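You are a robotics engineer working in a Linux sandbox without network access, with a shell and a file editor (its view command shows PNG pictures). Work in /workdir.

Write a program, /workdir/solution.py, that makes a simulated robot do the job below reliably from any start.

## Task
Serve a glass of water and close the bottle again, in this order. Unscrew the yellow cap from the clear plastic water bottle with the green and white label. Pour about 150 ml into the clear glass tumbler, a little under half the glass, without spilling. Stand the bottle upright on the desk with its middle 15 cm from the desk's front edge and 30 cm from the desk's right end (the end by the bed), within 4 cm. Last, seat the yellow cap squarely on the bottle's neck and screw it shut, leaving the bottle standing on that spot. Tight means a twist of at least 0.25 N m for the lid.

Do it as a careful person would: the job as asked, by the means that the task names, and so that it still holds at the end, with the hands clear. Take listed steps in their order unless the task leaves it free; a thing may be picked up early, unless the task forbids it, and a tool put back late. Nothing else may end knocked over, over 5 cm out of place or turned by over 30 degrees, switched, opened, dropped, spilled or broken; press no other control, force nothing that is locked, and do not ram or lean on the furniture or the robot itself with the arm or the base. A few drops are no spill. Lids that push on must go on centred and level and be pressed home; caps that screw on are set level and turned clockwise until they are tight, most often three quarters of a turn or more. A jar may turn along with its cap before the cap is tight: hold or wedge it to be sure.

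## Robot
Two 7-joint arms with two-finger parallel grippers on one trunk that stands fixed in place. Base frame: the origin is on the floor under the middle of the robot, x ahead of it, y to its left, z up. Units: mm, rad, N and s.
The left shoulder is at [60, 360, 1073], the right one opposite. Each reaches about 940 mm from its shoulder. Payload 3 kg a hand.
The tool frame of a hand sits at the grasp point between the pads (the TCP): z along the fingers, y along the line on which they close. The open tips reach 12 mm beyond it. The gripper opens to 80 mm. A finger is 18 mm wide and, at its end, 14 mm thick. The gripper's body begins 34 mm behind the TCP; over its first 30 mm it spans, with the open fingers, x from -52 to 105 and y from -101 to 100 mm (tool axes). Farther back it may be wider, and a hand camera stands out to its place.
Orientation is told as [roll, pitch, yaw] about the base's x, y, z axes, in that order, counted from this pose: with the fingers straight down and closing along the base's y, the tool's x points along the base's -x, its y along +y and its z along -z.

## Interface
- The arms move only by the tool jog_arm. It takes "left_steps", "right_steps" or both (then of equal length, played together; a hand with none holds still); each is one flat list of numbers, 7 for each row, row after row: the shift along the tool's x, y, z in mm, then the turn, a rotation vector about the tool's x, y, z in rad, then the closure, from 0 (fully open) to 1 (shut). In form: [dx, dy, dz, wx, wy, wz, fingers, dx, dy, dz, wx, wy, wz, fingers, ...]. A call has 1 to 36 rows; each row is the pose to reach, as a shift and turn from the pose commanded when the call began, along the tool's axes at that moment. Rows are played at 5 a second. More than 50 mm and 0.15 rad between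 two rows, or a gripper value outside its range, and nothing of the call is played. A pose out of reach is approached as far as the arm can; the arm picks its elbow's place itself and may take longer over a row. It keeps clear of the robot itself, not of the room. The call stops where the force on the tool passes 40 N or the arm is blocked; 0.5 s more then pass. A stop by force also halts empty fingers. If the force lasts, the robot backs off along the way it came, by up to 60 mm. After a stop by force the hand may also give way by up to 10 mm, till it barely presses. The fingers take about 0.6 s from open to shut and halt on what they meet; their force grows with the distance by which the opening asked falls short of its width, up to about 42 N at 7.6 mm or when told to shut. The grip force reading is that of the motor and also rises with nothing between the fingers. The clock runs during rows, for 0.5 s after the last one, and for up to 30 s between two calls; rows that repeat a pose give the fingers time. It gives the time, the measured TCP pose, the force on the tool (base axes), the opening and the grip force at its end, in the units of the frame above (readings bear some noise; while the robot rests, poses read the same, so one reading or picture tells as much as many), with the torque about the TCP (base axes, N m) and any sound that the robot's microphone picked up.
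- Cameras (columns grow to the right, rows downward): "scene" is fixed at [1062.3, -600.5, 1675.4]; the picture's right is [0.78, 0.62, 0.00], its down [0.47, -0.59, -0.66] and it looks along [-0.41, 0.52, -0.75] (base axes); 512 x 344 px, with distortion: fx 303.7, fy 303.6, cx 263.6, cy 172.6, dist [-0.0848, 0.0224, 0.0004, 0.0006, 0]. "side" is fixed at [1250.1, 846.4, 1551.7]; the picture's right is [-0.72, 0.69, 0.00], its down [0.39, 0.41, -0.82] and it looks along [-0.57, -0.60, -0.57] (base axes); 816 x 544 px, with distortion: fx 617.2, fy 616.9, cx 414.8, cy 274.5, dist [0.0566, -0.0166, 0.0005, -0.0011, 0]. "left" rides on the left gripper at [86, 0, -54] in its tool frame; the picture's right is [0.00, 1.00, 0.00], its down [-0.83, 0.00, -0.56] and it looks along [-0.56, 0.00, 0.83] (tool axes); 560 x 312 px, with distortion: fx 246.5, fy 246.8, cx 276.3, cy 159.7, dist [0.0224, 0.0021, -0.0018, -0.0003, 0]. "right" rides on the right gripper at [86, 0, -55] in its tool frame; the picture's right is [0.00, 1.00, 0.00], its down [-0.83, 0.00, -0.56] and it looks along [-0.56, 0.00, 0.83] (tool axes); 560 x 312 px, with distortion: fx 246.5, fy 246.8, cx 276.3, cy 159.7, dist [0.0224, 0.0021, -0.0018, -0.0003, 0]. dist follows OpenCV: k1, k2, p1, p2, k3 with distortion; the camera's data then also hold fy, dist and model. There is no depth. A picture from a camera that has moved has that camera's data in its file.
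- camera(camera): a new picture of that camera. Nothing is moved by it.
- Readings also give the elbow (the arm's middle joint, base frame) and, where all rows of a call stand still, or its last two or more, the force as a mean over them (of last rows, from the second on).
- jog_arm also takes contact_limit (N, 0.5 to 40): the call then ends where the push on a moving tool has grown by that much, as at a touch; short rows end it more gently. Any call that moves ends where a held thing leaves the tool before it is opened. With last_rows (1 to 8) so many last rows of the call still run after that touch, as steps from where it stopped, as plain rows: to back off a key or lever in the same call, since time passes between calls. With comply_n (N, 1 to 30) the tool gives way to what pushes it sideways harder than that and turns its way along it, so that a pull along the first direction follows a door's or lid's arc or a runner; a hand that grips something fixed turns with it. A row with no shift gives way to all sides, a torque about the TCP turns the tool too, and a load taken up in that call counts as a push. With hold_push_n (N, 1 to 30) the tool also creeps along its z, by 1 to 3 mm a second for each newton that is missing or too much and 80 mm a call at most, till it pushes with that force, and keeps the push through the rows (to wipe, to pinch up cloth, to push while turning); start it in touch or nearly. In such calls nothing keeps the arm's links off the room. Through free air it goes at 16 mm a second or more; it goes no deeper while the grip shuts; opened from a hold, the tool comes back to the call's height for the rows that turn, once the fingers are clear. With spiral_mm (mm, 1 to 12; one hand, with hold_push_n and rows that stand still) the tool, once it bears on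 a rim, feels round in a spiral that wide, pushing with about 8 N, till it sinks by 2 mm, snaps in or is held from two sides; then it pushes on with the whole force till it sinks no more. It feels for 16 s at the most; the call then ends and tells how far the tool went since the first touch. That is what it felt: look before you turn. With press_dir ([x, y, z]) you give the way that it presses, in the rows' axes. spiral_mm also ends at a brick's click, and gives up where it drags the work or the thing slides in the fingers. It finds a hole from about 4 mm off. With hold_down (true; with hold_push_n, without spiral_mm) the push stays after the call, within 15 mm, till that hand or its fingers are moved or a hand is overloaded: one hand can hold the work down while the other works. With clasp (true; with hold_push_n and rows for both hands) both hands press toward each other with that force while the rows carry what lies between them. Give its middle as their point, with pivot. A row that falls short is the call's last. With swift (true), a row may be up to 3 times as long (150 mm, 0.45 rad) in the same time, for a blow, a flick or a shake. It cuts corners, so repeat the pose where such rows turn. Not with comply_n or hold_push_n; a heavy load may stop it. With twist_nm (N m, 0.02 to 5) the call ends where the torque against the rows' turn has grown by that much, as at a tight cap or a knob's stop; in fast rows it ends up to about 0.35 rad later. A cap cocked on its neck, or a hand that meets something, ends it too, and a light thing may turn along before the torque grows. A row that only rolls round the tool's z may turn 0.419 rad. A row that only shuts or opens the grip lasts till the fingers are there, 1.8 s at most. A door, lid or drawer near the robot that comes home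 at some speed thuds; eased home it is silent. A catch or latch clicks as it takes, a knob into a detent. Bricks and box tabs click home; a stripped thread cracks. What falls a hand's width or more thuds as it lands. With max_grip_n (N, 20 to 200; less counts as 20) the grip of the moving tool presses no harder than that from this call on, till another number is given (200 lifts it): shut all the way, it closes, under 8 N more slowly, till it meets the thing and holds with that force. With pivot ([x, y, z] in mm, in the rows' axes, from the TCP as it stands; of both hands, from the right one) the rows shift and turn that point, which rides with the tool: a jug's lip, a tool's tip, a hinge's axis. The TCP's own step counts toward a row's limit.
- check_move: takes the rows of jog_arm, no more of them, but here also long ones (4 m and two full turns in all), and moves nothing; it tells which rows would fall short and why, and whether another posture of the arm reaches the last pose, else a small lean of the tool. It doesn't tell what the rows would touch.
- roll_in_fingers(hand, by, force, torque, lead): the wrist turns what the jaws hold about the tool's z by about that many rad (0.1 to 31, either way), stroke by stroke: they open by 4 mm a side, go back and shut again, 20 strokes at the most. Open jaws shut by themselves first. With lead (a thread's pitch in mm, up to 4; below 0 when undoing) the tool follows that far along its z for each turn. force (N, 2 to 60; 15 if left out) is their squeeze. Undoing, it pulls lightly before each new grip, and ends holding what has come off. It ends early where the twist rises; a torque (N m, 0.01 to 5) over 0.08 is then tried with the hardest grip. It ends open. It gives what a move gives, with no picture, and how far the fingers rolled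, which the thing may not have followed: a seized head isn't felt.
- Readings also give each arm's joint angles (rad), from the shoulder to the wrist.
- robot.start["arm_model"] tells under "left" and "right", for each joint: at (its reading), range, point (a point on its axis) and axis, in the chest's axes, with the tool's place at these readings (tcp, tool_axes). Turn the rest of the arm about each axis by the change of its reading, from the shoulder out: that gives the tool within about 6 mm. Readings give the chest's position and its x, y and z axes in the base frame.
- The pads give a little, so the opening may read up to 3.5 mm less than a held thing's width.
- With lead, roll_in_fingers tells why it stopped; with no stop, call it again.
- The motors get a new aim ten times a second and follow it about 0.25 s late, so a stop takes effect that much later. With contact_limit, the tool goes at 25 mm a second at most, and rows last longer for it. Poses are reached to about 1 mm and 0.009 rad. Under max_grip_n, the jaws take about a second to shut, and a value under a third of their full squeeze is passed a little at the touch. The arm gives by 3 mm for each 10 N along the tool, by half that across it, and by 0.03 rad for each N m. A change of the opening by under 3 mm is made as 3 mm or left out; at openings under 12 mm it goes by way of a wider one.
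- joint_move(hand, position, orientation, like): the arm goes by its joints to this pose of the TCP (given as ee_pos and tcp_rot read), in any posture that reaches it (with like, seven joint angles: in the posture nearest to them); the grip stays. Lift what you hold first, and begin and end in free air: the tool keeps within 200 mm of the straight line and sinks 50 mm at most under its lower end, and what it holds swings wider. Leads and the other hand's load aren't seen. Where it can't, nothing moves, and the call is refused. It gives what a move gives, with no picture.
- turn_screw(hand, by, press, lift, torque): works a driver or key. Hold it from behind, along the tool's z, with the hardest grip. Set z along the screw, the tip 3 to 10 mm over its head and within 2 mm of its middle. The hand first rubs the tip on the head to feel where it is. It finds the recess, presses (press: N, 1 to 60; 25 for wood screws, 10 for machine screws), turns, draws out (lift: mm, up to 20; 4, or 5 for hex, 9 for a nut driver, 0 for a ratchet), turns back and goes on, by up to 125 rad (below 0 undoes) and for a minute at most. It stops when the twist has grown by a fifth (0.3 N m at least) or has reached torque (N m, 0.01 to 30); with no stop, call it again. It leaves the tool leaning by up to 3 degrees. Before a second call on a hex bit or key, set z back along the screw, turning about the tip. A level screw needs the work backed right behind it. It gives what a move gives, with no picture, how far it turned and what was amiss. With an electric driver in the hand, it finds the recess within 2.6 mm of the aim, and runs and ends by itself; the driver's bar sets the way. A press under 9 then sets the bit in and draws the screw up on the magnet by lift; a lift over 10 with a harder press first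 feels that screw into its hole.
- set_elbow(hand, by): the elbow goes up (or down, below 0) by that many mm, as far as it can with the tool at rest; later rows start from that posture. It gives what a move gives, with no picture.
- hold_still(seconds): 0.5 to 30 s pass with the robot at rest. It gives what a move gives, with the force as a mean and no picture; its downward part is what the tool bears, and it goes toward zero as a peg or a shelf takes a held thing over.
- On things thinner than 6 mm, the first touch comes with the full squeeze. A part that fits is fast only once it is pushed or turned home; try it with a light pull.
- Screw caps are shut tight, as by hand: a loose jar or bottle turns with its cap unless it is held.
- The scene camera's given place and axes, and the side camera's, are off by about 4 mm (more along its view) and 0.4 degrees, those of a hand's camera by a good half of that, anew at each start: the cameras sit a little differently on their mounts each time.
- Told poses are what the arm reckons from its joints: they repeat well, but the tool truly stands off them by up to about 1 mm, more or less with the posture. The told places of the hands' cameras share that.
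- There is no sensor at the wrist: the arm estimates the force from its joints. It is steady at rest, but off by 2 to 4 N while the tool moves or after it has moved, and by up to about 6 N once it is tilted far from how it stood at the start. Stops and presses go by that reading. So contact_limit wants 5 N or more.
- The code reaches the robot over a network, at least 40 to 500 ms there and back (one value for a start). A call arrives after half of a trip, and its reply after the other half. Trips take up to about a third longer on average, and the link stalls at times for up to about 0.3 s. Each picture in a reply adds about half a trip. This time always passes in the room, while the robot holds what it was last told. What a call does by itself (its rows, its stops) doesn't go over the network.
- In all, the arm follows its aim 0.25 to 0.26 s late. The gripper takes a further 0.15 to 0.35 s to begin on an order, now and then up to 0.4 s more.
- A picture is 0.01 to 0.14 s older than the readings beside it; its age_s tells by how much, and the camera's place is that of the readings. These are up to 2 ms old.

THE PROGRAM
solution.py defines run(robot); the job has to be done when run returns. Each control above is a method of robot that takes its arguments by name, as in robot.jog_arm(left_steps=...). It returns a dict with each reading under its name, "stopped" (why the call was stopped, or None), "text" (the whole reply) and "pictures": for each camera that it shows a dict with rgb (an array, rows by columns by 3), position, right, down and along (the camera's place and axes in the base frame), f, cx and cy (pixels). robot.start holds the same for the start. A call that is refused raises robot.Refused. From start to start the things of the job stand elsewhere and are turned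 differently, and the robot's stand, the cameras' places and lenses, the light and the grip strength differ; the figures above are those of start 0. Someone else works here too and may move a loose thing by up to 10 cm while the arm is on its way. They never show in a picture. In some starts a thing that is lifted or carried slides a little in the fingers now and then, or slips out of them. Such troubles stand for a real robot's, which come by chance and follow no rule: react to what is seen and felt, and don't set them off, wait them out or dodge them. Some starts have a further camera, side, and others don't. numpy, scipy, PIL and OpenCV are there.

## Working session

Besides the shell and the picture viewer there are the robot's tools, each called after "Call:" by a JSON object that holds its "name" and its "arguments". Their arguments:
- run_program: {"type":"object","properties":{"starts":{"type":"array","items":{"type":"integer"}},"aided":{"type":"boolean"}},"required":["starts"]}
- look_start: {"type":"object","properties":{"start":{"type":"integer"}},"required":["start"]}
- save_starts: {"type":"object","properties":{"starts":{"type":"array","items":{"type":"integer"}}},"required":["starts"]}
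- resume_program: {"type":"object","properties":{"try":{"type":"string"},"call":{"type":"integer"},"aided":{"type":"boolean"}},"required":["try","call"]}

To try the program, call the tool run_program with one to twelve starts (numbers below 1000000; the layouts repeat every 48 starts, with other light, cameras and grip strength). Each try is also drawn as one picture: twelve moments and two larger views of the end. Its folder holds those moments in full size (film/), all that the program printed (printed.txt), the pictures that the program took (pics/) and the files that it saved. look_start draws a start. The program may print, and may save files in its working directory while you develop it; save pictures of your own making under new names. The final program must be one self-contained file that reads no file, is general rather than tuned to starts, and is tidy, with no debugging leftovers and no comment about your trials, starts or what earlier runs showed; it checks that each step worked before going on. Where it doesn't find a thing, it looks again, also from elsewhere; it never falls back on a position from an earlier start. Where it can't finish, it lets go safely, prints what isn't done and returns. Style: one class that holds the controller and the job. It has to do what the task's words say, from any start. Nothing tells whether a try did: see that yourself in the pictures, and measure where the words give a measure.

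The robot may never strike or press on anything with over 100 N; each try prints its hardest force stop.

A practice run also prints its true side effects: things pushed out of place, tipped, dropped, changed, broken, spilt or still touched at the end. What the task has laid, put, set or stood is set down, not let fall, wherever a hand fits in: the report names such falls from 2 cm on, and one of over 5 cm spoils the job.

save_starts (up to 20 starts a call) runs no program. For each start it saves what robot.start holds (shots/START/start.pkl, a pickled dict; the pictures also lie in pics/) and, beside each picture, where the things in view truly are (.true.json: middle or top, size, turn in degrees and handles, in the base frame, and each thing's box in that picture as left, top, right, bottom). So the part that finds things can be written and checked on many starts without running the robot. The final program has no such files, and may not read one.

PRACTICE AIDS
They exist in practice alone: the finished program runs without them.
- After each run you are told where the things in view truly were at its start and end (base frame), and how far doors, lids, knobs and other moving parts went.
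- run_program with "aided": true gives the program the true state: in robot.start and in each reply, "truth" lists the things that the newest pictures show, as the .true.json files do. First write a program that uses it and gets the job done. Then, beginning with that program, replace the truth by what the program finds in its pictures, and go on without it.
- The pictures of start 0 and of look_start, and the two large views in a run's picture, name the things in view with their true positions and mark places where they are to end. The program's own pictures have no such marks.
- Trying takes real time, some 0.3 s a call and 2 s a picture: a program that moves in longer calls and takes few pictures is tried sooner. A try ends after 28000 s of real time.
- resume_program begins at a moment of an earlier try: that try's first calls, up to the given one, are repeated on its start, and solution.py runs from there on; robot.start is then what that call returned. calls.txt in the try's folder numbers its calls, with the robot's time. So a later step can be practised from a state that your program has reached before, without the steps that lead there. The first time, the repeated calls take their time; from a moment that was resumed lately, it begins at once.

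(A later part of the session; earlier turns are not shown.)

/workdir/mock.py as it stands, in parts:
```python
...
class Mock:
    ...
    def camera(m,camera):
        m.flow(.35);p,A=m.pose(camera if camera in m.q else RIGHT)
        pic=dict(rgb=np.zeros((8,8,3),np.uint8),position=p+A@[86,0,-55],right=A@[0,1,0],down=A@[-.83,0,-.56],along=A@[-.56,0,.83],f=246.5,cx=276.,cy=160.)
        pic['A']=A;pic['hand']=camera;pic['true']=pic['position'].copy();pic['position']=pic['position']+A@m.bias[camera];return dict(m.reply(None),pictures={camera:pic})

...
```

```bash
cd /workdir && sed -n 280,315p src/f_job.py; cat src/c_ctrl.py
```

```text
        self.shift(LEFT, -backs[best], speed=45)
        self.close_in(distances[best])

    def walk(self, positions, axes):
        """Takes the bottle along a path in short steps, feeling after each if the fingers still have it."""
        run = np.append(0, np.cumsum(np.linalg.norm(np.diff(positions, axis=0), axis=1) + 1e-3))
        stops = np.linspace(0, run[-1], 1 + int(np.ceil(run[-1] / CARRY_STEP)))
        poses = zip(np.stack([np.interp(stops, run, column) for column in positions.T], -1),
                    Slerp(run, Rotation.from_matrix(axes))(stops).as_matrix())
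        slipped = False
        for pose in poses:
            opening = self.opening(LEFT)
            slipped |= bool(self.move(LEFT, pose, speed=52, turn_speed=0.3)) or self.opening(LEFT) < opening - 3.2
            foot = self.held_bottle(*pose)[0][:2]
            if slipped and foot[0] > self.corner[0] + 25 and np.linalg.norm(foot - self.glass) > 78:
                break
        return not slipped

    def carry(self, place, heading):
        """Carries the bottle to over a place. If it slips on the way, it is stood and taken afresh."""
        for _ in range(6):
            positions, axes, postures = self.plan_route(place, heading)
            if not self.glass_stays(postures[::3]):
                return False
            if self.walk(positions, axes) and self.check_hold():
                self.bottle, self.heading = place, heading
                return True
            self.regrip()
        raise RuntimeError("the bottle keeps slipping")

    def bring_to(self, planner):
        """Carries the bottle to the place that a planner picks, and picks anew if the glass was moved meanwhile."""
        for _ in range(3):
            room, place, heading, _ = planner()
            if room < -2:
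                raise RuntimeError("there is no room to stand the bottle")
    # ---------------------------------------------------------------- the controller

    def take_reply(self, reply):
        self.state.update({name: value for name, value in reply.items() if name != "pictures"})
        return reply

    def real(self, hand):
        """The robot's name for the hand that plays this part."""
        return {LEFT: RIGHT, RIGHT: LEFT}[hand] if self.mirrored else hand

    def reflect(self, vectors):
        """Takes places or shifts from the real world to the one that the controller shows, or back."""
        vectors = np.array(vectors, float)
        vectors[..., 1] *= -1 if self.mirrored else 1
        return vectors

    def reflect_turn(self, angles):
        """Likewise for rotation vectors, or for roll, pitch and yaw."""
        return self.reflect(angles) * (-1 if self.mirrored else 1)

    def swap_parts(self):
        """Has the arms, both with empty hands, swap their parts."""
        self.mirrored = not self.mirrored
        self.corner, self.glass, self.bottle, self.cap = (
            None if place is None else place * [1, -1] for place in (self.corner, self.glass, self.bottle, self.cap))
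        self.closure = {LEFT: 0.0, RIGHT: 0.0}

    def pose(self, hand):
        turn = Rotation.from_euler("xyz", self.reflect_turn(self.state[self.real(hand) + "_tcp_rot"]))
        return self.reflect(self.state[self.real(hand) + "_ee_pos"]), turn.as_matrix() @ FINGERS_DOWN

    def joints(self, hand):
        return np.array(self.state[self.real(hand) + "_joint angles"], float)

    def opening(self, hand):
        return self.state[self.real(hand) + "_grip_width"]

    def jog(self, hand, shifts, turns, **options):
        rows = np.column_stack([self.reflect(shifts), self.reflect_turn(turns), [self.closure[hand]] * len(shifts)])
        return self.take_reply(self.robot.jog_arm(**{self.real(hand) + "_steps": rows.ravel().tolist()}, **options))

    def play(self, hand, positions, axes, **options):
        """Jogs the tool through these poses. Returns why it was stopped, or None."""
        for first in range(0, len(positions), 36):
            origin, frame = self.pose(hand)
            reply = self.jog(hand, (positions[first:first + 36] - origin) @ frame,
                             Rotation.from_matrix(frame.T @ axes[first:first + 36]).as_rotvec(), **options)
            if reply["stopped"]:
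                return reply["stopped"]
        return None

    def move(self, hand, *poses, speed=180.0, turn_speed=0.6, **options):
        """Moves on straight lines through these poses (mm/s, rad/s). Returns why it was stopped, or None."""
        poses = [self.pose(hand), *poses]
        parts = []
        for start, end in zip(poses, poses[1:]):
            seconds = max(np.linalg.norm(end[0] - start[0]) / speed,
                          Rotation.from_matrix(end[1] @ start[1].T).magnitude() / turn_speed)
            parts.append(self.line(start, end, max(1, int(np.ceil(5 * seconds - 0.01)))))
        return self.play(hand, *(np.concatenate(column) for column in zip(*parts)), **options)

    def shift(self, hand, offset, **options):
        position, axes = self.pose(hand)
        return self.move(hand, (position + offset, axes), **options)

    def travel(self, hand, *poses, **options):
        """A move through free air, which has to arrive."""
        stopped = self.move(hand, *poses, **options)
        if stopped or np.linalg.norm(self.pose(hand)[0] - poses[-1][0]) > 8:
            raise RuntimeError(f"the {self.real(hand)} hand did not arrive ({stopped or 'out of reach'})")

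    def glide(self, hand, positions, axes, speed, turn_speed):
        """Moves along a path (mm/s, rad/s), starting and stopping gently. Returns why it was stopped, or None."""
        position, frame = self.pose(hand)
        positions, turns = np.vstack([position, positions]), Rotation.from_matrix(np.concatenate([[frame], axes]))
        spans = np.maximum(np.linalg.norm(np.diff(positions, axis=0), axis=1) / speed,
                           (turns[1:] * turns[:-1].inv()).magnitude() / turn_speed)
        times = np.append(0, np.cumsum(spans + 1e-4))
        steps = int(np.ceil(5 * times[-1])) + 2
        paces = np.minimum(np.minimum(np.arange(1, steps + 1), np.arange(steps, 0, -1)), 3)
        at = np.minimum(np.cumsum(paces) / paces.sum(), 1) * times[-1]
        return self.play(hand, np.stack([np.interp(at, times, column) for column in positions.T], -1),
                         Slerp(times, turns)(at).as_matrix())

    def grip(self, hand, closure, force=None):
        self.closure[hand] = closure
        self.jog(hand, np.zeros((1, 3)), np.zeros((1, 3)), **({} if force is None else {"max_grip_n": force}))

    def swing(self, hand, pose, posture):
        """Goes to a pose in free air by the joints, into a posture like this one."""
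        orientation = self.reflect_turn(Rotation.from_matrix(pose[1] @ FINGERS_DOWN).as_euler("xyz"))
        reply = self.take_reply(self.robot.joint_move(hand=self.real(hand), position=self.reflect(pose[0]).tolist(),
                                                      orientation=orientation.tolist(), like=posture.tolist()))
        if reply["stopped"]:
            raise RuntimeError(f"the {self.real(hand)} arm was stopped on its way ({reply['stopped']})")

    def roll(self, angle, torque, lead):
        """Turns the cap, stroke by stroke. Returns why the fingers stopped."""
        reply = self.take_reply(self.robot.roll_in_fingers(hand=RIGHT, by=angle, force=20, torque=torque, lead=lead))
        self.closure[RIGHT] = 1.0 if self.holds_cap() else 1 - self.opening(RIGHT) / 80
        return reply["stopped"] or ""

    def holds_cap(self):
        return 24 < self.opening(RIGHT) < 2 * CAP_RADIUS + 2

    def holds_bottle(self):
        return 44 < self.opening(LEFT) < 2 * BOTTLE_RADIUS + 2

    def picture(self, hand):
        picture = dict(self.take_reply(self.robot.camera(camera=self.real(hand)))["pictures"][self.real(hand)])
        picture.update({name: self.reflect(picture[name]) for name in ("position", "right", "down", "along")})
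        picture["position"] -= self.pose(hand)[1] @ self.mount_error[hand, self.mirrored]
        return picture
```

```bash
cd /workdir && cat src/a_head.py; cat dev1.py; cat dev_res.py; cat build.py; ls runs/030_start168; sed -n 28,60p runs/030_start168/calls.txt | cut -c1-200; cat runs/030_start168/printed.txt
```

```text
"""Serve a glass of water and close the bottle again.

The left hand holds the bottle from the side (its camera below the fingers) and pours.
The right hand turns the cap from above and lays it aside meanwhile; its camera watches the desk and the water.
Where a hand cannot reach to pour, or to see the glass well, the arms swap their parts meanwhile. The controller then
mirrors the world, so that LEFT always names the hand that has the bottle, and RIGHT the one that watches.
All lengths are in mm and in the base frame unless a comment says otherwise.
"""
import functools
import itertools

import cv2
import numpy as np
from scipy.spatial.transform import Rotation, Slerp

LEFT, RIGHT = "left", "right"
UP = np.array([0.0, 0.0, 1.0])
FINGERS_DOWN = np.diag([-1.0, 1.0, -1.0])
CAMERA_PLACE = np.array([86.0, 0.0, -55.0])  # in the tool's axes

# The job.
POUR_ML = 150.0
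SPOT_FROM_CORNER = np.array([150.0, 300.0])
SPOT_LEEWAY = 28.0
TIGHT_NM = 0.45
STEPS = ("unscrewing the cap", "pouring the water", "standing the bottle on its spot", "screwing the cap shut")

# The room and the things. Heights of things count from the desk top.
DESK_Z = 780.0
EDGE_SHADE = 5.0  # the cloth's colours fade so far inside the desk's edges
FREE_DEPTH = 270.0  # behind this strip along the front edge lies clutter
CLUTTER_HEIGHT = 65.0
TALL_DEPTH = 430.0  # from here on stand the computer and the monitors
GLASS_HEIGHT, GLASS_RIM, GLASS_FOOT = 92.0, 38.7, 30.6
WELL_FLOOR, WELL_RADII = 11.5, (31.0, 38.2)  # the glass's inside
LEVELS = np.arange(4, 80, 0.5)
BOTTLE_HEIGHT, BOTTLE_RADIUS, MOUTH_RADIUS = 213.0, 32.0, 12.0
LABEL_BOTTOM, LABEL_TOP = 63.2, 112.0
RING_BOTTOM, RING_TOP = 199.3, 202.7  # the yellow ring that stays on the neck
CAP_TOP, CAP_HEIGHT, CAP_RADIUS = 216.5, 13.0, 15.8
THREAD_PITCH = 3.0
SHUT_GAP, SEATED_GAP = 2.2, 5.6  # between ring and cap

# The flow: each rad of tilt past its onset lets so many ml out, which take so many seconds to follow.
ML_PER_RAD, FLOW_LAG = 1090.0, 3.3
FIRST_TILT, LAST_TILT = np.radians(60), np.radians(97)

# Places and yaws from which the hands look down, high over everything on the desk.
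CORNER_VIEWS = ((770, -250, 1130, -1.4), (700, -330, 1160, -0.9), (620, -380, 1160, -1.6), (560, -420, 1180, -0.2))
DESK_VIEWS = {
    LEFT: ((650, 270, 1190, 0), (660, 440, 1190, 0), (690, 330, 1170, 0.9), (670, 130, 1170, -0.8),
           (560, 200, 1180, 0)),
    RIGHT: ((650, -120, 1160, 0), (680, -60, 1150, 0.9), (680, -300, 1130, 0.4))}
LEFT_REST, RIGHT_REST = (440, 60, 127), (540, -20, 20)  # from the shoulders
FAR_LEFT = 150.0  # from this y on, the left hand has the better view of the glass
LOOK_HEIGHT = 42.0  # of the right tool over a cap or a neck that it aims at

# How the things are held. The open bottle buckles in a hard grip.
HOLD_HEIGHT, HOLD_SHORT, HOLD_PITCH = 132.0, 4.0, 0.14
BOTTLE_GRIP_N, CAP_GRIP_N = 20, 30
CAP_HOLD_HEIGHT = 213.5
LOW_LIFT, HIGH_LIFT, CARRY_STEP = 20.0, 115.0, 30.0
FLIP_LEANS = (0.42, -0.96)

# Balls (x, y, z, radius) that fill the bottle, the hand and the arm's links, each in its own axes.
BOTTLE_BALLS = np.array(
    [(0, 0, z, 32) for z in (32, 60, 88, 112, 132)] + [(0, 0, 160, 25), (0, 0, 180, 18), (0, 0, 199, 17)]
    + [(22 * np.cos(a), 22 * np.sin(a), 9, 9) for a in np.arange(8) * np.pi / 4], float)
HAND_BALLS = np.array(
    [(x, y, z, 10) for x, z in ((-13, -44), (13, -44), (-22, -85), (22, -85)) for y in np.linspace(-91, 91, 7)]
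    + [(0, y, z, 11) for y, z in ((-45, 1), (45, 1), (-55, -22), (55, -22))]
    + [(86, 0, -62, 24), (56, 0, -86, 12), (-34, 0, -60, 22), (0, 0, -122, 45), (0, 0, -165, 45), (0, 0, -215, 46)],
    float)
WRIST_BALLS = np.array([(0, -5, 0, 56), (-50, 0, 5, 50), (-88, 0, -20, 52)], float)
FOREARM_BALLS = np.array([(0, 0, -380, 70), (0, 0, -300, 60), (0, 0, -230, 58), (0, 40, -180, 45), (0, 75, -120, 38),
                          (0, 80, -60, 38), (0, 75, 0, 55), (0, 30, 0, 55)], float)
UPPER_ARM_BALLS = np.array([(0, -50, 0, 75), (0, 50, 0, 75), (-60, 0, -70, 70), (-82, 0, -160, 70)], float)


class WaterServer:
    """Holds the controller and the job."""

    def __init__(self, robot):
        self.robot = robot
        self.state = {}
        self.take_reply(robot.start)
        self.mirrored = False
        self.closure = {LEFT: 0.0, RIGHT: 0.0}
        models, chest = robot.start["arm_model"], np.array(robot.start["chest position"])
        self.shoulder = {hand: chest + model["point"][0] for hand, model in models.items()}
        self.handedness = {hand: np.sign(model["axis"][0][2]) for hand, model in models.items()}
        self.limits = np.array(models[LEFT]["range"])
        self.start_joints = self.joints(LEFT)
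        self.mount_error = {(hand, mirrored): np.zeros(3)  # of the hands' cameras, in the tools' axes
                            for hand in (LEFT, RIGHT) for mirrored in (False, True)}
        self.corner = None  # the desk's front right corner
        self.glass = None
        self.glass_clearness = 0.27  # the least that is expected of it in a picture
        self.bottle = None
        self.cap = None  # where it lies on the desk
        self.heading = None  # the way the left fingers point while they hold the upright bottle
        self.holding = False
        self.first_hold = None  # where the label showed the bottle's foot just after it was gripped
        self.slide = 0.0  # how far the bottle has sunk in the fingers since
        self.pour_plan, self.tilt = None, 0.0
        self.level, self.poured = 0.0, 0.0
        self.leeway = SPOT_LEEWAY
        self.steps_done = 0

import pickle, sys, traceback
np.set_printoptions(precision=2,suppress=True,linewidth=200)
LOG=open('log.txt','w')
def log(*a): print(*a,file=LOG,flush=True)
def short(v):
    if isinstance(v,tuple): return '('+', '.join(short(x) for x in v)+')'
    if isinstance(v,(float,np.floating)): return f'{v:.2f}'
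    if isinstance(v,np.ndarray): return str(np.round(v,1)) if v.size<8 else '..'
    if isinstance(v,(list,dict)) or callable(v): return '..'
    return str(v)[:70]
class Base(WaterServer):
    def __init__(s,robot):
        s.truth={};s.n=0;s.depth=0;super().__init__(robot)
    def take_reply(s,r):
        for t in (r.get('truth') or []):
            o=s.truth.get(t['name'])
            if o and t['name']=='tumbler' and np.linalg.norm(np.subtract(o['centre'],t['centre']))>1.8: log('!! GLASS MOVED',o['centre'],t['centre'],s.state.get('t'))
            s.truth[t['name']]=t
        x=' | '.join(l for l in r['text'].split('\n') if not l.startswith(('left_','right_','chest','t:','left joints','right joints','taken')))
        if x and 't' in r: log('   >> t',r['t'],x.replace('; the commanded pose now lies on the row\'s line, as far along as the tool got','').replace('; the commanded pose is now the measured one','')[:230],'L',r['left_ee_pos'],r['left_grip_width'],'R',r['right_ee_pos'],r['right_grip_width'])
        return super().take_reply(r)
    def picture(s,c,tag=None):
        p=super().picture(c);tag=tag or sys._getframe(1).f_code.co_name;s.n+=1
        pickle.dump(dict(pic=p,st={k:v for k,v in s.state.items() if k not in('text','truth','arm_model')},truth={k:v for k,v in s.truth.items() if k in('water bottle','tumbler','lid','front desk strip')},slide=s.slide,hold=s.held_bottle(*s.pose(LEFT)),own={k:getattr(s,k) for k in('mirrored','glass','bottle','cap','corner','level','poured','tilt','first_hold')},err={k:v.copy() for k,v in s.mount_error.items()}),open(f'{s.n:03d}_{tag}_{c}.pkl','wb'))
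        return p
    def tip_back(s):
        t=s.tilt;super().tip_back()
        if t: s.picture(RIGHT,'after')
    def tc(s,n): return s.reflect(s.truth[n]['centre'])
    def tell(s,name):
        T=s.truth
        if name=='see_glass' and 'tumbler' in T: return f"true {T['tumbler']['centre'][:2]}"
        if name in('see_cap','see_gap') and 'lid' in T: return f"true {T['lid']['centre']} {T['lid']['tilt']}"
        if name in('sight_bottle','see_ring') and 'water bottle' in T: return f"true {T['water bottle']['centre']} {T['water bottle']['tilt']}"+(f" lid {T['lid']['centre']}" if name=='see_ring' else f" own {np.round(s.bottle,1)}")
        if name=='sight_held_bottle':
            f,A=s.held_bottle(*s.pose(LEFT));return f"open {s.opening(LEFT)}"+(f" true {np.round(A.T@(s.tc('water bottle')-f)-[0,0,106.5+s.slide],1)} {T['water bottle']['tilt']}" if 'water bottle' in T else '')
        if name=='water_level': return f"tilt {np.degrees(s.tilt):.1f} poured {s.poured:.0f}"
        if name=='centre_over_cap': return f"err {s.mount_error[RIGHT,False]}"
        if name in('meter','pour'): return f"poured {s.poured:.0f} level {s.level} {s.volume(s.level):.0f}"
        return ''
def traced(name):
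    def f(s,*a,**k):
        big=not name.startswith(('see_','sight_','water_','plan_'))
        if big: log('  '*s.depth+f"{name} t={s.state['t']}",*map(short,a));s.depth+=1
        try: r=getattr(super(Traced,s),name)(*a,**k)
        finally: s.depth-=big
        x=s.tell(name)
        if not big or r is not None or x: log('  '*s.depth+f"#{s.n} {name} ->",short(r),x)
        return r
    return f
class Traced(Base): pass
for _n in 'see_corner see_glass see_cap see_ring see_gap see_hollow sight_bottle sight_held_bottle water_level plan_grasp plan_pour plan_stand find_glass find_cap centre_over_cap take_bottle set_down regrip carry unscrew put_cap_down pick_cap turn_cap_over lay_cap_aside seat_cap tighten meter pour stand_on_spot close_bottle survey change_hands clear_left clear_right park_right'.split(): setattr(Traced,_n,traced(_n))
def close_look(s):
    if s.steps_done<4: return
    s.park_right();s.raise_left()
    if s.glass[1]>60: s.swap_parts();s.raise_left()
    for e in (0.3,0.45,0.65):
        if s.go_to_view(s.glass,50,e,190): s.picture(RIGHT,'final');break
def run(robot):
    try: s=Traced(robot);s.serve();print('end',s.steps_done,round(s.poured),s.level);close_look(s)
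    except Exception: log(traceback.format_exc());print(traceback.format_exc()[-300:])

ARM={'left': {'at': [-0.03403, -0.36914, -0.04294, 2.06211, -0.01588, 1.44845, -0.07261], 'range': [[-2.86234, 2.86234], [-1.72788, 1.72788], [-2.86234, 2.86234], [0.10472, 3.03687], [-2.86234, 2.86234], [-0.57596, 3.12414], [-3.64774, 2.07694]], 'point': [[60.0, 360.0, 0.0], [60.0, 360.0, 0.0], [-53.9, 356.1, 294.7], [22.8, 362.3, 324.5], [412.8, 391.8, 359.4], [412.8, 391.8, 359.4], [500.6, 398.2, 252.4]], 'axis': [[0.0, 0.0, -1.0], [-0.034, 0.9994, 0.0], [0.3606, 0.0123, -0.9326], [-0.074, 0.9971, -0.0155], [-0.9899, -0.0716, 0.1222], [-0.0721, 0.9974, 0.0002], [0.0001, -0.0002, 1.0]], 'slides': [False, False, False, False, False, False, False], 'tcp': [500.6, 398.2, 152.4], 'tool_axes': [[-1.0, 0.0004, 0.0001], [0.0004, 1.0, 0.0002], [-0.0001, 0.0002, -1.0]]}, 'right': {'at': [0.31782, 0.20839, 0.09111, 1.47358, -0.01902, 1.46049, 0.40928], 'range': [[-2.86234, 2.86234], [-1.72788, 1.72788], [-2.86234, 2.86234], [0.10472, 3.03687], [-2.86234, 2.86234], [-0.57596, 3.12414], [-3.64774, 2.07694]], 'point': [[60.0, -360.0, 0.0], [60.0, -360.0, 0.0], [122.1, -339.6, 309.2], [196.1, -307.3, 292.2], [555.2, -153.3, 331.9], [555.2, -153.3, 331.9], [636.0, -118.3, 224.9]], 'axis': [[0.0, 0.0, 1.0], [-0.3125, 0.9499, 0.0], [0.1965, 0.0646, 0.9784], [-0.3958, 0.9182, 0.0188], [0.9119, 0.3953, -0.11], [-0.3978, 0.9175, -0.0002], [0.0002, -0.0001, -1.0]], 'slides': [False, False, False, False, False, False, False], 'tcp': [636.0, -118.4, 124.9], 'tool_axes': [[-1.0, 0.0002, -0.0002], [0.0002, 1.0, -0.0001], [0.0002, -0.0001, -1.0]]}}
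Q0=[-0.033, -0.368, -0.044, 2.063, -0.016, 1.449, -0.073]
def run(robot):
    robot.start.setdefault('arm_model',ARM)
    s=Traced(robot)
    s.start_joints=np.array(Q0);s.corner=np.array([620.,-480]);s.glass=np.array([650.,-122]);s.cap=np.array([752.,-356])
    f,A=s.held_bottle(*s.pose(LEFT));s.bottle=f[:2];s.heading=s.bearing(A[:,0]);s.holding=True;s.closure={LEFT:1.,RIGHT:.3}
    s.first_hold=np.array([6.4,0,2.]);s.steps_done=1
    print('foot',f,'hold',s.check_hold(),s.slide,'descent',s.plan_descent())
    s.regrip();s.pour();s.stand_on_spot();s.close_bottle();s.steps_done=4;s.clear_right();s.clear_left();print('end',s.poured)
import sys
parts=['a_head','b_geom','c_ctrl','d_plan','e_see','f_job']
import os
src=''.join(open(f'src/{p}.py').read() for p in parts if os.path.exists(f'src/{p}.py'))
open('core.py','w').write(src)
open('solution.py','w').write(src+''.join('\n\n'+open(f).read() for f in sys.argv[1:]))
calls.txt
film
film.png
pics
printed.txt
solution.py
28 44.9 s jog_arm
29 46.1 s jog_arm
30 48.1 s jog_arm
31 49.1 s jog_arm
32 49.2 s camera
33 50.9 s jog_arm
34 51.0 s camera
35 52.2 s jog_arm
36 54.6 s jog_arm
37 54.7 s camera
38 56.4 s jog_arm
39 56.5 s camera
40 57.7 s jog_arm
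41 58.9 s jog_arm
42 60.6 s jog_arm
43 62.3 s jog_arm
44 64.0 s jog_arm
45 65.7 s jog_arm
46 67.4 s jog_arm
47 69.1 s jog_arm
48 70.8 s jog_arm
49 70.9 s camera
50 72.2 s jog_arm
51 73.3 s jog_arm
52 75.2 s jog_arm
53 77.2 s jog_arm
54 78.3 s jog_arm
55 78.5 s camera
56 78.9 s camera
57 82.1 s jog_arm
58 82.9 s jog_arm
59 87.5 s jog_arm
60 91.3 s joint_move
Trouble: the bottle does not stand before the left hand.
Trouble: the bottle is not to be seen.
Trouble: the bottle is not to be seen.
Not done: unscrewing the cap, pouring the water, standing the bottle on its spot, screwing the cap shut.
```

```bash
cd /workdir && cat > solution.py <<'EOF'
def run(robot):
    print(robot.start["text"])
    r = robot.camera(camera="left")
    for t in r.get("truth") or []:
        if t["name"] in ("water bottle", "tumbler"):
            print(t)
    r = robot.camera(camera="scene")
    for t in r.get("truth") or []:
        if t["name"] in ("water bottle", "tumbler"):
            print(t)
EOF
sed -n 14,30p runs/030_start168/calls.txt; ls runs/030_start168/pics | head -50
```

```text
14 27.1 s joint_move
15 29.3 s jog_arm
16 29.4 s camera
17 32.4 s jog_arm
18 32.5 s camera
19 34.2 s jog_arm
20 34.3 s camera
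21 35.5 s jog_arm
22 38.1 s jog_arm
23 38.2 s camera
24 40.4 s jog_arm
25 40.5 s camera
26 42.6 s jog_arm
27 43.7 s jog_arm
28 44.9 s jog_arm
29 46.1 s jog_arm
30 48.1 s jog_arm
000_left.json
000_left.png
000_right.json
000_right.png
000_scene.json
000_scene.png
000_side.json
000_side.png
002_right.json
002_right.png
004_right.json
004_right.png
007_left.json
007_left.png
011_right.json
011_right.png
013_right.json
013_right.png
016_right.json
016_right.png
020_left.json
020_left.png
022_left.json
022_left.png
024_left.json
024_left.png
028_left.json
028_left.png
031_right.json
031_right.png
039_left.json
039_left.png
041_left.json
041_left.png
045_left.json
045_left.png
047_right.json
047_right.png
060_left.json
060_left.png
067_left.json
067_left.png
068_left.json
068_left.png
077_right.json
077_right.png
079_right.json
079_right.png
081_left.json
081_left.png
```

Call:
{"name": "resume_program", "arguments": {"try": "030_start168", "call": 42, "aided": true}}

```text
start 168: the program ran to its end; ended at 61 s after 2 calls; force stops 0; side effects: water is still touched; picture: runs/031_start168/film.png
truly, at the start (base frame, mm): water bottle middle [849.0, 185.0, 886.0], turned -90.0 degrees; tumbler middle [843.0, -82.0, 826.0], turned -55.0 degrees; front desk strip top [805.0, 185.0, 780.0], turned -90.0 degrees; lid middle [849.0, 185.0, 990.0], turned -90.0 degrees
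truly, at the end (base frame, mm): water bottle middle [828.0, 154.0, 888.0], turned -91.0 degrees; tumbler middle [843.0, -82.0, 826.0], turned -55.0 degrees; front desk strip top [805.0, 185.0, 780.0], turned -90.0 degrees; lid middle [806.0, 124.0, 984.0], turned -91.0 degrees; near power lead middle [1036.0, 203.0, 786.0]; crumpled plastic bag middle [1046.0, 188.0, 784.0], its own corners [[959.0, 290.0, 787.0], [969.0, 102.0, 780.0], [1130.0, 84.0, 781.0], [1128.0, 283.0, 780.0]], 80% lying open; near lead plug middle [1059.0, 183.0, 800.0], turned 35.0 degrees; near lead connector middle [1104.0, 218.0, 789.0], turned -174.0 degrees; small bubble wrap scrap middle [1115.0, 245.0, 798.0], its own corners [[1061.0, 260.0, 790.0], [1096.0, 192.0, 809.0], [1168.0, 231.0, 787.0], [1131.0, 298.0, 783.0]], 95% lying open; near video lead plug middle [1137.0, 131.0, 788.0], turned 172.0 degrees; video lead middle [1107.0, 4.0, 784.0]; far lead connector middle [1149.0, 99.0, 789.0], turned 178.0 degrees; top paper sheet middle [1139.0, -36.0, 806.0], its own corners [[1024.0, 51.0, 794.0], [1044.0, -144.0, 796.0], [1254.0, -122.0, 817.0], [1233.0, 73.0, 815.0]], 100% lying open; bottom paper sheet middle [1138.0, -37.0, 805.0], its own corners [[1026.0, 53.0, 794.0], [1039.0, -142.0, 795.0], [1250.0, -128.0, 816.0], [1236.0, 68.0, 815.0]], 100% lying open; middle paper sheet middle [1140.0, -35.0, 806.0], its own corners [[1022.0, 48.0, 794.0], [1048.0, -146.0, 797.0], [1257.0, -117.0, 817.0], [1231.0, 77.0, 815.0]], 100% lying open; far video lead plug middle [1165.0, 283.0, 787.0], turned -22.0 degrees
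truly, parts that move: lower blue folder cover turns from 0 (shut) to 178 (open) degrees: -0 at the start, -0 to -0 on the way, -0 at the end; upper blue folder cover turns from 0 (shut) to 178 (open) degrees: -0 at the start, -0 to -0 on the way, -0 at the end; yellow folder cover turns from 0 (shut) to 178 (open) degrees: -0 at the start, -0 to -0 on the way, -0 at the end
t: 60.6
left_ee_pos: [817.7, 145.8, 938.9]
left_tcp_rot: [0.208, -1.436, -1.021]
left_contact_force: [1.4, 0.4, 18.1]
left_wrist_torque: [0.89, -1.18, 0.6]
left_grip_width: 53.0
left_finger_force: 21.3
left_joint angles: [0.15, 0.723, 0.033, 1.644, 2.243, 0.848, -2.599]
left_elbow: [327.0, 317.0, 1256.2]
right_ee_pos: [765.1, -83.6, 1020.4]
right_tcp_rot: [-0.003, -0.097, -0.002]
right_contact_force: [1.1, 0.4, 1.2]
right_wrist_torque: [0.15, 0.01, 0.03]
right_grip_width: 80.1
right_finger_force: 0.0
right_joint angles: [0.335, 0.679, 0.07, 1.23, -0.093, 1.147, 0.422]
right_elbow: [306.1, -268.0, 1266.9]
left joints allow a turn about the tool's z of: [1.222, -4.887]
chest position: [-0.4, 0.1, 1073.0]
chest axes: [[1.0, 0.0, 0.0004], [0.0, 1.0, 0.0], [-0.0004, 0.0, 1.0]]
{'name': 'water bottle', 'centre': [828.0, 154.0, 888.0], 'size': [64.0, 64.0, 213.0], 'yaw': -91.0, 'tilt': 21, 'foot_top_z': [772.0, 1003.0]}
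{'name': 'tumbler', 'centre': [843.0, -82.0, 826.0], 'size': [80.0, 78.0, 92.0], 'yaw': -55.0, 'tilt': 0, 'foot_top_z': [780.0, 872.0]}
{'name': 'water bottle', 'centre': [828.0, 154.0, 888.0], 'size': [64.0, 64.0, 213.0], 'yaw': -91.0, 'tilt': 21, 'foot_top_z': [772.0, 1003.0]}
{'name': 'tumbler', 'centre': [843.0, -82.0, 826.0], 'size': [80.0, 78.0, 92.0], 'yaw': -55.0, 'tilt': 0, 'foot_top_z': [780.0, 872.0]}
```

Call:
{"name": "resume_program", "arguments": {"try": "030_start168", "call": 41, "aided": true}}

```text
start 168: the program ran to its end; ended at 59 s after 2 calls; force stops 0; side effects: water is still touched; picture: runs/032_start168/film.png
truly, at the start (base frame, mm): water bottle middle [849.0, 185.0, 886.0], turned -90.0 degrees; tumbler middle [843.0, -82.0, 826.0], turned -55.0 degrees; front desk strip top [805.0, 185.0, 780.0], turned -90.0 degrees; lid middle [849.0, 185.0, 990.0], turned -90.0 degrees
truly, at the end (base frame, mm): water bottle middle [839.0, 171.0, 889.0], turned -89.0 degrees; tumbler middle [843.0, -82.0, 826.0], turned -55.0 degrees; front desk strip top [805.0, 185.0, 780.0], turned -90.0 degrees; lid middle [829.0, 156.0, 991.0], turned -89.0 degrees; near power lead middle [1036.0, 203.0, 786.0]; crumpled plastic bag middle [1046.0, 188.0, 784.0], its own corners [[959.0, 290.0, 787.0], [969.0, 102.0, 780.0], [1130.0, 84.0, 781.0], [1128.0, 283.0, 780.0]], 80% lying open; near lead plug middle [1059.0, 183.0, 800.0], turned 35.0 degrees; near lead connector middle [1104.0, 218.0, 789.0], turned -174.0 degrees; small bubble wrap scrap middle [1115.0, 245.0, 798.0], its own corners [[1061.0, 260.0, 790.0], [1096.0, 192.0, 809.0], [1168.0, 231.0, 787.0], [1131.0, 298.0, 783.0]], 95% lying open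; near video lead plug middle [1137.0, 131.0, 788.0], turned 172.0 degrees; video lead middle [1107.0, 4.0, 784.0]; far lead connector middle [1149.0, 99.0, 789.0], turned 178.0 degrees; far video lead plug middle [1165.0, 283.0, 787.0], turned -22.0 degrees; top paper sheet middle [1139.0, -36.0, 806.0], its own corners [[1024.0, 51.0, 794.0], [1044.0, -144.0, 796.0], [1254.0, -122.0, 817.0], [1233.0, 73.0, 815.0]], 100% lying open; bottom paper sheet middle [1138.0, -37.0, 805.0], its own corners [[1026.0, 53.0, 794.0], [1039.0, -142.0, 795.0], [1250.0, -128.0, 816.0], [1236.0, 68.0, 815.0]], 100% lying open; middle paper sheet middle [1140.0, -35.0, 806.0], its own corners [[1022.0, 48.0, 794.0], [1048.0, -146.0, 797.0], [1257.0, -117.0, 817.0], [1231.0, 77.0, 815.0]], 100% lying open
truly, parts that move: lower blue folder cover turns from 0 (shut) to 178 (open) degrees: -0 at the start, -0 to -0 on the way, -0 at the end; upper blue folder cover turns from 0 (shut) to 178 (open) degrees: -0 at the start, -0 to -0 on the way, -0 at the end; yellow folder cover turns from 0 (shut) to 178 (open) degrees: -0 at the start, -0 to -0 on the way, -0 at the end
t: 58.9
left_ee_pos: [833.3, 168.8, 937.7]
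left_tcp_rot: [0.14, -1.433, -0.927]
left_contact_force: [0.5, 0.8, 7.3]
left_wrist_torque: [0.56, -0.63, 0.53]
left_grip_width: 52.9
left_finger_force: 22.4
left_joint angles: [0.133, 0.747, 0.017, 1.6, 2.227, 0.841, -2.562]
left_elbow: [333.0, 322.0, 1249.2]
right_ee_pos: [765.4, -83.5, 1020.0]
right_tcp_rot: [-0.003, -0.097, -0.002]
right_contact_force: [1.2, -0.2, 0.6]
right_wrist_torque: [0.19, 0.17, 0.04]
right_grip_width: 80.1
right_finger_force: 0.0
right_joint angles: [0.335, 0.679, 0.07, 1.23, -0.093, 1.147, 0.422]
right_elbow: [306.1, -268.0, 1266.9]
left joints allow a turn about the tool's z of: [1.222, -4.887]
chest position: [-0.1, 0.1, 1073.0]
chest axes: [[1.0, 0.0, 0.0001], [0.0, 1.0, 0.0], [-0.0001, 0.0, 1.0]]
{'name': 'water bottle', 'centre': [839.0, 171.0, 889.0], 'size': [64.0, 64.0, 213.0], 'yaw': -89.0, 'tilt': 10, 'foot_top_z': [776.0, 1001.0]}
{'name': 'tumbler', 'centre': [843.0, -82.0, 826.0], 'size': [80.0, 78.0, 92.0], 'yaw': -55.0, 'tilt': 0, 'foot_top_z': [780.0, 872.0]}
{'name': 'water bottle', 'centre': [839.0, 171.0, 889.0], 'size': [64.0, 64.0, 213.0], 'yaw': -89.0, 'tilt': 10, 'foot_top_z': [776.0, 1001.0]}
{'name': 'tumbler', 'centre': [843.0, -82.0, 826.0], 'size': [80.0, 78.0, 92.0], 'yaw': -55.0, 'tilt': 0, 'foot_top_z': [780.0, 872.0]}
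```

Call:
{"name": "resume_program", "arguments": {"try": "030_start168", "call": 40, "aided": true}}

```text
start 168: the program ran to its end; ended at 58 s after 2 calls; force stops 0; side effects: water is still touched; picture: runs/033_start168/film.png
truly, at the start (base frame, mm): water bottle middle [849.0, 185.0, 886.0], turned -90.0 degrees; tumbler middle [843.0, -82.0, 826.0], turned -55.0 degrees; front desk strip top [805.0, 185.0, 780.0], turned -90.0 degrees; lid middle [849.0, 185.0, 990.0], turned -90.0 degrees
truly, at the end (base frame, mm): water bottle middle [850.0, 188.0, 887.0], turned -89.0 degrees; tumbler middle [843.0, -82.0, 826.0], turned -55.0 degrees; front desk strip top [805.0, 185.0, 780.0], turned -90.0 degrees; lid middle [850.0, 188.0, 990.0], turned -89.0 degrees; near power lead middle [1036.0, 203.0, 786.0]; crumpled plastic bag middle [1046.0, 188.0, 784.0], its own corners [[959.0, 290.0, 787.0], [969.0, 102.0, 780.0], [1130.0, 84.0, 781.0], [1128.0, 283.0, 780.0]], 80% lying open; near lead plug middle [1059.0, 183.0, 800.0], turned 35.0 degrees; near lead connector middle [1104.0, 218.0, 789.0], turned -174.0 degrees; small bubble wrap scrap middle [1115.0, 245.0, 798.0], its own corners [[1061.0, 260.0, 790.0], [1096.0, 192.0, 809.0], [1168.0, 231.0, 787.0], [1131.0, 298.0, 783.0]], 95% lying open; near video lead plug middle [1137.0, 131.0, 788.0], turned 172.0 degrees; video lead middle [1107.0, 4.0, 784.0]; far lead connector middle [1149.0, 99.0, 789.0], turned 178.0 degrees; far video lead plug middle [1165.0, 283.0, 787.0], turned -22.0 degrees; large bubble wrap middle [1133.0, 389.0, 805.0], its own corners [[980.0, 503.0, 842.0], [954.0, 322.0, 820.0], [1281.0, 254.0, 830.0], [1315.0, 472.0, 838.0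]], 86% lying open; top paper sheet middle [1139.0, -36.0, 806.0], its own corners [[1024.0, 51.0, 794.0], [1044.0, -144.0, 796.0], [1254.0, -122.0, 817.0], [1233.0, 73.0, 815.0]], 100% lying open; middle paper sheet middle [1140.0, -35.0, 806.0], its own corners [[1022.0, 48.0, 794.0], [1048.0, -146.0, 797.0], [1257.0, -117.0, 817.0], [1231.0, 77.0, 815.0]], 100% lying open
truly, parts that move: lower blue folder cover turns from 0 (shut) to 178 (open) degrees: -0 at the start, -0 to -0 on the way, -0 at the end; upper blue folder cover turns from 0 (shut) to 178 (open) degrees: -0 at the start, -0 to -0 on the way, -0 at the end; yellow folder cover turns from 0 (shut) to 178 (open) degrees: -0 at the start, -0 to -0 on the way, -0 at the end
t: 57.7
left_ee_pos: [847.2, 190.8, 932.0]
left_tcp_rot: [-0.024, -1.433, -0.749]
left_contact_force: [-2.3, -1.3, -1.9]
left_wrist_torque: [0.0, -0.12, 0.46]
left_grip_width: 54.2
left_finger_force: 6.4
left_joint angles: [0.11, 0.785, 0.005, 1.553, 2.201, 0.85, -2.513]
left_elbow: [340.0, 329.0, 1238.2]
right_ee_pos: [765.5, -83.4, 1020.0]
right_tcp_rot: [-0.003, -0.097, -0.002]
right_contact_force: [1.0, -0.5, 0.8]
right_wrist_torque: [0.31, 0.05, 0.03]
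right_grip_width: 80.1
right_finger_force: 0.0
right_joint angles: [0.335, 0.679, 0.07, 1.23, -0.093, 1.147, 0.422]
right_elbow: [306.1, -268.0, 1266.9]
left joints allow a turn about the tool's z of: [1.222, -4.712]
chest position: [0.0, 0.1, 1073.0]
chest axes: [[1.0, 0.0, 0.0], [0.0, 1.0, 0.0], [0.0, 0.0, 1.0]]
{'name': 'water bottle', 'centre': [850.0, 188.0, 887.0], 'size': [64.0, 64.0, 213.0], 'yaw': -89.0, 'tilt': 0, 'foot_top_z': [780.0, 993.0]}
{'name': 'tumbler', 'centre': [843.0, -82.0, 826.0], 'size': [80.0, 78.0, 92.0], 'yaw': -55.0, 'tilt': 0, 'foot_top_z': [780.0, 872.0]}
{'name': 'water bottle', 'centre': [850.0, 188.0, 887.0], 'size': [64.0, 64.0, 213.0], 'yaw': -89.0, 'tilt': 0, 'foot_top_z': [780.0, 993.0]}
{'name': 'tumbler', 'centre': [843.0, -82.0, 826.0], 'size': [80.0, 78.0, 92.0], 'yaw': -55.0, 'tilt': 0, 'foot_top_z': [780.0, 872.0]}
```

Call:
{"name": "resume_program", "arguments": {"try": "030_start168", "call": 36, "aided": true}}

```text
start 168: the program ran to its end; ended at 55 s after 2 calls; force stops 0; side effects: water is still touched; picture: runs/034_start168/film.png
truly, at the start (base frame, mm): water bottle middle [849.0, 185.0, 886.0], turned -90.0 degrees; tumbler middle [843.0, -82.0, 826.0], turned -55.0 degrees; front desk strip top [805.0, 185.0, 780.0], turned -90.0 degrees; lid middle [849.0, 185.0, 990.0], turned -90.0 degrees
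truly, at the end (base frame, mm): water bottle middle [850.0, 187.0, 887.0], turned -89.0 degrees; tumbler middle [843.0, -82.0, 826.0], turned -55.0 degrees; front desk strip top [805.0, 185.0, 780.0], turned -90.0 degrees; lid middle [850.0, 187.0, 990.0], turned -89.0 degrees; near power lead middle [1036.0, 203.0, 786.0]; crumpled plastic bag middle [1046.0, 188.0, 784.0], its own corners [[959.0, 290.0, 787.0], [969.0, 102.0, 780.0], [1130.0, 84.0, 781.0], [1128.0, 283.0, 780.0]], 80% lying open; near lead plug middle [1059.0, 183.0, 800.0], turned 35.0 degrees; near lead connector middle [1104.0, 218.0, 789.0], turned -174.0 degrees; small bubble wrap scrap middle [1115.0, 245.0, 798.0], its own corners [[1061.0, 260.0, 790.0], [1096.0, 192.0, 809.0], [1168.0, 231.0, 787.0], [1131.0, 298.0, 783.0]], 95% lying open; near video lead plug middle [1137.0, 131.0, 788.0], turned 172.0 degrees; video lead middle [1107.0, 4.0, 784.0]; far lead connector middle [1149.0, 99.0, 789.0], turned 178.0 degrees; far video lead plug middle [1165.0, 283.0, 787.0], turned -22.0 degrees; large bubble wrap middle [1133.0, 389.0, 805.0], its own corners [[980.0, 503.0, 842.0], [954.0, 322.0, 820.0], [1281.0, 254.0, 830.0], [1315.0, 472.0, 838.0]], 86% lying open; top paper sheet middle [1139.0, -36.0, 806.0], its own corners [[1024.0, 51.0, 794.0], [1044.0, -144.0, 796.0], [1254.0, -122.0, 817.0], [1233.0, 73.0, 815.0]], 100% lying open; middle paper sheet middle [1140.0, -35.0, 806.0], its own corners [[1022.0, 48.0, 794.0], [1048.0, -146.0, 797.0], [1257.0, -117.0, 817.0], [1231.0, 77.0, 815.0]], 100% lying open
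truly, parts that move: lower blue folder cover turns from 0 (shut) to 178 (open) degrees: -0 at the start, -0 to -0 on the way, -0 at the end; upper blue folder cover turns from 0 (shut) to 178 (open) degrees: -0 at the start, -0 to -0 on the way, -0 at the end; yellow folder cover turns from 0 (shut) to 178 (open) degrees: -0 at the start, -0 to -0 on the way, -0 at the end
t: 54.6
left_ee_pos: [847.0, 189.8, 912.8]
left_tcp_rot: [0.038, -1.429, -0.803]
left_contact_force: [-1.6, -4.1, -1.4]
left_mean force: [-2.16, -3.58, -1.22]
left_wrist_torque: [0.17, -0.25, 0.69]
left_grip_width: 56.6
left_finger_force: 17.4
left_joint angles: [0.112, 0.819, 0.005, 1.541, 2.227, 0.853, -2.55]
left_elbow: [344.9, 326.9, 1228.0]
right_ee_pos: [765.6, -83.2, 1019.6]
right_tcp_rot: [-0.003, -0.103, 0.005]
right_contact_force: [1.1, 1.0, 0.2]
right_mean force: [1.12, 1.03, 0.28]
right_wrist_torque: [0.13, 0.01, -0.08]
right_grip_width: 80.1
right_finger_force: 0.1
right_joint angles: [0.335, 0.674, 0.07, 1.239, -0.094, 1.136, 0.419]
right_elbow: [305.0, -269.1, 1268.0]
left joints allow a turn about the tool's z of: [1.222, -4.887]
chest position: [0.0, 0.1, 1073.0]
chest axes: [[1.0, 0.0, 0.0], [0.0, 1.0, 0.0], [0.0, 0.0, 1.0]]
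{'name': 'water bottle', 'centre': [850.0, 187.0, 887.0], 'size': [64.0, 64.0, 213.0], 'yaw': -89.0, 'tilt': 0, 'foot_top_z': [780.0, 993.0]}
{'name': 'tumbler', 'centre': [843.0, -82.0, 826.0], 'size': [80.0, 78.0, 92.0], 'yaw': -55.0, 'tilt': 0, 'foot_top_z': [780.0, 872.0]}
{'name': 'water bottle', 'centre': [850.0, 187.0, 887.0], 'size': [64.0, 64.0, 213.0], 'yaw': -89.0, 'tilt': 0, 'foot_top_z': [780.0, 993.0]}
{'name': 'tumbler', 'centre': [843.0, -82.0, 826.0], 'size': [80.0, 78.0, 92.0], 'yaw': -55.0, 'tilt': 0, 'foot_top_z': [780.0, 872.0]}
```

Call:
{"name": "resume_program", "arguments": {"try": "030_start168", "call": 43, "aided": true}}

```text
start 168: the program ran to its end; ended at 63 s after 2 calls; force stops 0; side effects: water is still touched; picture: runs/035_start168/film.png
truly, at the start (base frame, mm): water bottle middle [849.0, 185.0, 886.0], turned -90.0 degrees; tumbler middle [843.0, -82.0, 826.0], turned -55.0 degrees; front desk strip top [805.0, 185.0, 780.0], turned -90.0 degrees; lid middle [849.0, 185.0, 990.0], turned -90.0 degrees
truly, at the end (base frame, mm): water bottle middle [816.0, 139.0, 884.0], turned -91.0 degrees; tumbler middle [843.0, -82.0, 826.0], turned -55.0 degrees; front desk strip top [805.0, 185.0, 780.0], turned -90.0 degrees; lid middle [783.0, 97.0, 973.0], turned -91.0 degrees; near power lead middle [1036.0, 203.0, 786.0]; crumpled plastic bag middle [1046.0, 188.0, 784.0], its own corners [[959.0, 290.0, 787.0], [969.0, 102.0, 780.0], [1130.0, 84.0, 781.0], [1128.0, 283.0, 780.0]], 80% lying open; near lead plug middle [1059.0, 183.0, 800.0], turned 35.0 degrees; near lead connector middle [1104.0, 218.0, 789.0], turned -174.0 degrees; video lead middle [1107.0, 4.0, 784.0]; small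 bubble wrap scrap middle [1115.0, 245.0, 798.0], its own corners [[1061.0, 260.0, 790.0], [1096.0, 192.0, 809.0], [1168.0, 231.0, 787.0], [1131.0, 298.0, 783.0]], 95% lying open; near video lead plug middle [1137.0, 131.0, 788.0], turned 172.0 degrees; far lead connector middle [1149.0, 99.0, 789.0], turned 178.0 degrees; top paper sheet middle [1139.0, -36.0, 806.0], its own corners [[1024.0, 51.0, 794.0], [1044.0, -144.0, 796.0], [1254.0, -122.0, 817.0], [1233.0, 73.0, 815.0]], 100% lying open; bottom paper sheet middle [1138.0, -37.0, 805.0], its own corners [[1026.0, 53.0, 794.0], [1039.0, -142.0, 795.0], [1250.0, -128.0, 816.0], [1236.0, 68.0, 815.0]], 100% lying open; middle paper sheet middle [1140.0, -35.0, 806.0], its own corners [[1022.0, 48.0, 794.0], [1048.0, -146.0, 797.0], [1257.0, -117.0, 817.0], [1231.0, 77.0, 815.0]], 100% lying open; lower blue folder cover middle [1124.0, -113.0, 796.0], turned to -0.0 degrees (shut 0.0, open 178.0)
truly, parts that move: lower blue folder cover turns from 0 (shut) to 178 (open) degrees: -0 at the start, -0 to -0 on the way, -0 at the end
t: 62.3
left_ee_pos: [800.0, 123.2, 937.1]
left_tcp_rot: [0.171, -1.431, -1.007]
left_contact_force: [0.9, 0.4, 25.8]
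left_wrist_torque: [1.44, -1.44, 0.59]
left_grip_width: 57.0
left_finger_force: 22.8
left_joint angles: [0.171, 0.696, 0.049, 1.689, 2.262, 0.845, -2.627]
left_elbow: [321.0, 311.0, 1263.2]
right_ee_pos: [765.0, -83.5, 1020.6]
right_tcp_rot: [-0.003, -0.097, -0.002]
right_contact_force: [1.1, 0.7, 1.5]
right_wrist_torque: [0.13, 0.01, -0.03]
right_grip_width: 80.1
right_finger_force: 0.0
right_joint angles: [0.335, 0.679, 0.07, 1.23, -0.093, 1.147, 0.422]
right_elbow: [306.1, -268.0, 1266.9]
left joints allow a turn about the tool's z of: [1.222, -5.411]
chest position: [-0.8, -0.1, 1072.9]
chest axes: [[1.0, 0.0, 0.0007], [0.0, 1.0, 0.0001], [-0.0007, -0.0001, 1.0]]
{'name': 'water bottle', 'centre': [816.0, 139.0, 884.0], 'size': [64.0, 64.0, 213.0], 'yaw': -91.0, 'tilt': 31, 'foot_top_z': [770.0, 998.0]}
{'name': 'tumbler', 'centre': [843.0, -82.0, 826.0], 'size': [80.0, 78.0, 92.0], 'yaw': -55.0, 'tilt': 0, 'foot_top_z': [780.0, 872.0]}
{'name': 'water bottle', 'centre': [816.0, 139.0, 884.0], 'size': [64.0, 64.0, 213.0], 'yaw': -91.0, 'tilt': 31, 'foot_top_z': [770.0, 998.0]}
{'name': 'tumbler', 'centre': [843.0, -82.0, 826.0], 'size': [80.0, 78.0, 92.0], 'yaw': -55.0, 'tilt': 0, 'foot_top_z': [780.0, 872.0]}
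```

Call:
{"name": "resume_program", "arguments": {"try": "030_start168", "call": 27, "aided": true}}

```text
start 168: the program ran to its end; ended at 44 s after 2 calls; force stops 0; side effects: water is still touched; picture: runs/036_start168/film.png
truly, at the start (base frame, mm): water bottle middle [849.0, 185.0, 886.0], turned -90.0 degrees; tumbler middle [843.0, -82.0, 826.0], turned -55.0 degrees; front desk strip top [805.0, 185.0, 780.0], turned -90.0 degrees; lid middle [849.0, 185.0, 990.0], turned -90.0 degrees
truly, at the end (base frame, mm): water bottle middle [849.0, 186.0, 887.0], turned -90.0 degrees; tumbler middle [843.0, -82.0, 826.0], turned -55.0 degrees; front desk strip top [805.0, 185.0, 780.0], turned -90.0 degrees; lid middle [849.0, 186.0, 990.0], turned -90.0 degrees; near power lead middle [1036.0, 203.0, 786.0]; crumpled plastic bag middle [1046.0, 188.0, 784.0], its own corners [[959.0, 290.0, 787.0], [969.0, 102.0, 780.0], [1130.0, 84.0, 781.0], [1128.0, 283.0, 780.0]], 80% lying open; near lead plug middle [1059.0, 183.0, 800.0], turned 35.0 degrees; near lead connector middle [1104.0, 218.0, 789.0], turned -174.0 degrees; small bubble wrap scrap middle [1115.0, 245.0, 798.0], its own corners [[1061.0, 260.0, 790.0], [1096.0, 192.0, 809.0], [1168.0, 231.0, 787.0], [1131.0, 298.0, 783.0]], 95% lying open; near video lead plug middle [1137.0, 131.0, 788.0], turned 172.0 degrees; video lead middle [1107.0, 4.0, 784.0]; far lead connector middle [1149.0, 99.0, 789.0], turned 178.0 degrees; far video lead plug middle [1165.0, 283.0, 787.0], turned -22.0 degrees; large bubble wrap middle [1133.0, 389.0, 805.0], its own corners [[980.0, 503.0, 842.0], [954.0, 322.0, 820.0], [1281.0, 254.0, 830.0], [1315.0, 472.0, 838.0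]], 86% lying open; top paper sheet middle [1139.0, -36.0, 806.0], its own corners [[1024.0, 51.0, 794.0], [1044.0, -144.0, 796.0], [1254.0, -122.0, 817.0], [1233.0, 73.0, 815.0]], 100% lying open; middle paper sheet middle [1140.0, -35.0, 806.0], its own corners [[1022.0, 48.0, 794.0], [1048.0, -146.0, 797.0], [1257.0, -117.0, 817.0], [1231.0, 77.0, 815.0]], 100% lying open
truly, parts that move: lower blue folder cover turns from 0 (shut) to 178 (open) degrees: -0 at the start, -0 to -0 on the way, -0 at the end; upper blue folder cover turns from 0 (shut) to 178 (open) degrees: -0 at the start, -0 to -0 on the way, -0 at the end; yellow folder cover turns from 0 (shut) to 178 (open) degrees: -0 at the start, -0 to -0 on the way, -0 at the end
t: 43.7
left_ee_pos: [846.5, 188.9, 932.4]
left_tcp_rot: [-0.016, -1.438, -0.754]
left_contact_force: [-1.3, -1.0, 0.4]
left_wrist_torque: [0.14, -0.01, 0.44]
left_grip_width: 50.8
left_finger_force: 17.5
left_joint angles: [0.112, 0.784, 0.005, 1.557, 2.213, 0.85, -2.522]
left_elbow: [340.0, 328.0, 1239.2]
right_ee_pos: [765.5, -83.5, 1019.7]
right_tcp_rot: [-0.003, -0.103, 0.005]
right_contact_force: [1.4, 0.8, 0.1]
right_wrist_torque: [0.11, 0.08, 0.13]
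right_grip_width: 80.1
right_finger_force: 0.0
right_joint angles: [0.335, 0.674, 0.07, 1.239, -0.094, 1.136, 0.419]
right_elbow: [305.1, -269.0, 1267.9]
left joints allow a turn about the tool's z of: [1.222, -4.712]
chest position: [0.0, 0.1, 1073.0]
chest axes: [[1.0, 0.0, 0.0], [0.0, 1.0, 0.0], [0.0, 0.0, 1.0]]
stopped in row 2 (left hand): the force on the tool changed by as much as was asked; the commanded pose now lies on the row's line, as far along as the tool got
{'name': 'water bottle', 'centre': [849.0, 186.0, 887.0], 'size': [64.0, 64.0, 213.0], 'yaw': -90.0, 'tilt': 0, 'foot_top_z': [780.0, 993.0]}
{'name': 'tumbler', 'centre': [843.0, -82.0, 826.0], 'size': [80.0, 78.0, 92.0], 'yaw': -55.0, 'tilt': 0, 'foot_top_z': [780.0, 872.0]}
{'name': 'water bottle', 'centre': [849.0, 186.0, 887.0], 'size': [64.0, 64.0, 213.0], 'yaw': -90.0, 'tilt': 0, 'foot_top_z': [780.0, 993.0]}
{'name': 'tumbler', 'centre': [843.0, -82.0, 826.0], 'size': [80.0, 78.0, 92.0], 'yaw': -55.0, 'tilt': 0, 'foot_top_z': [780.0, 872.0]}
```

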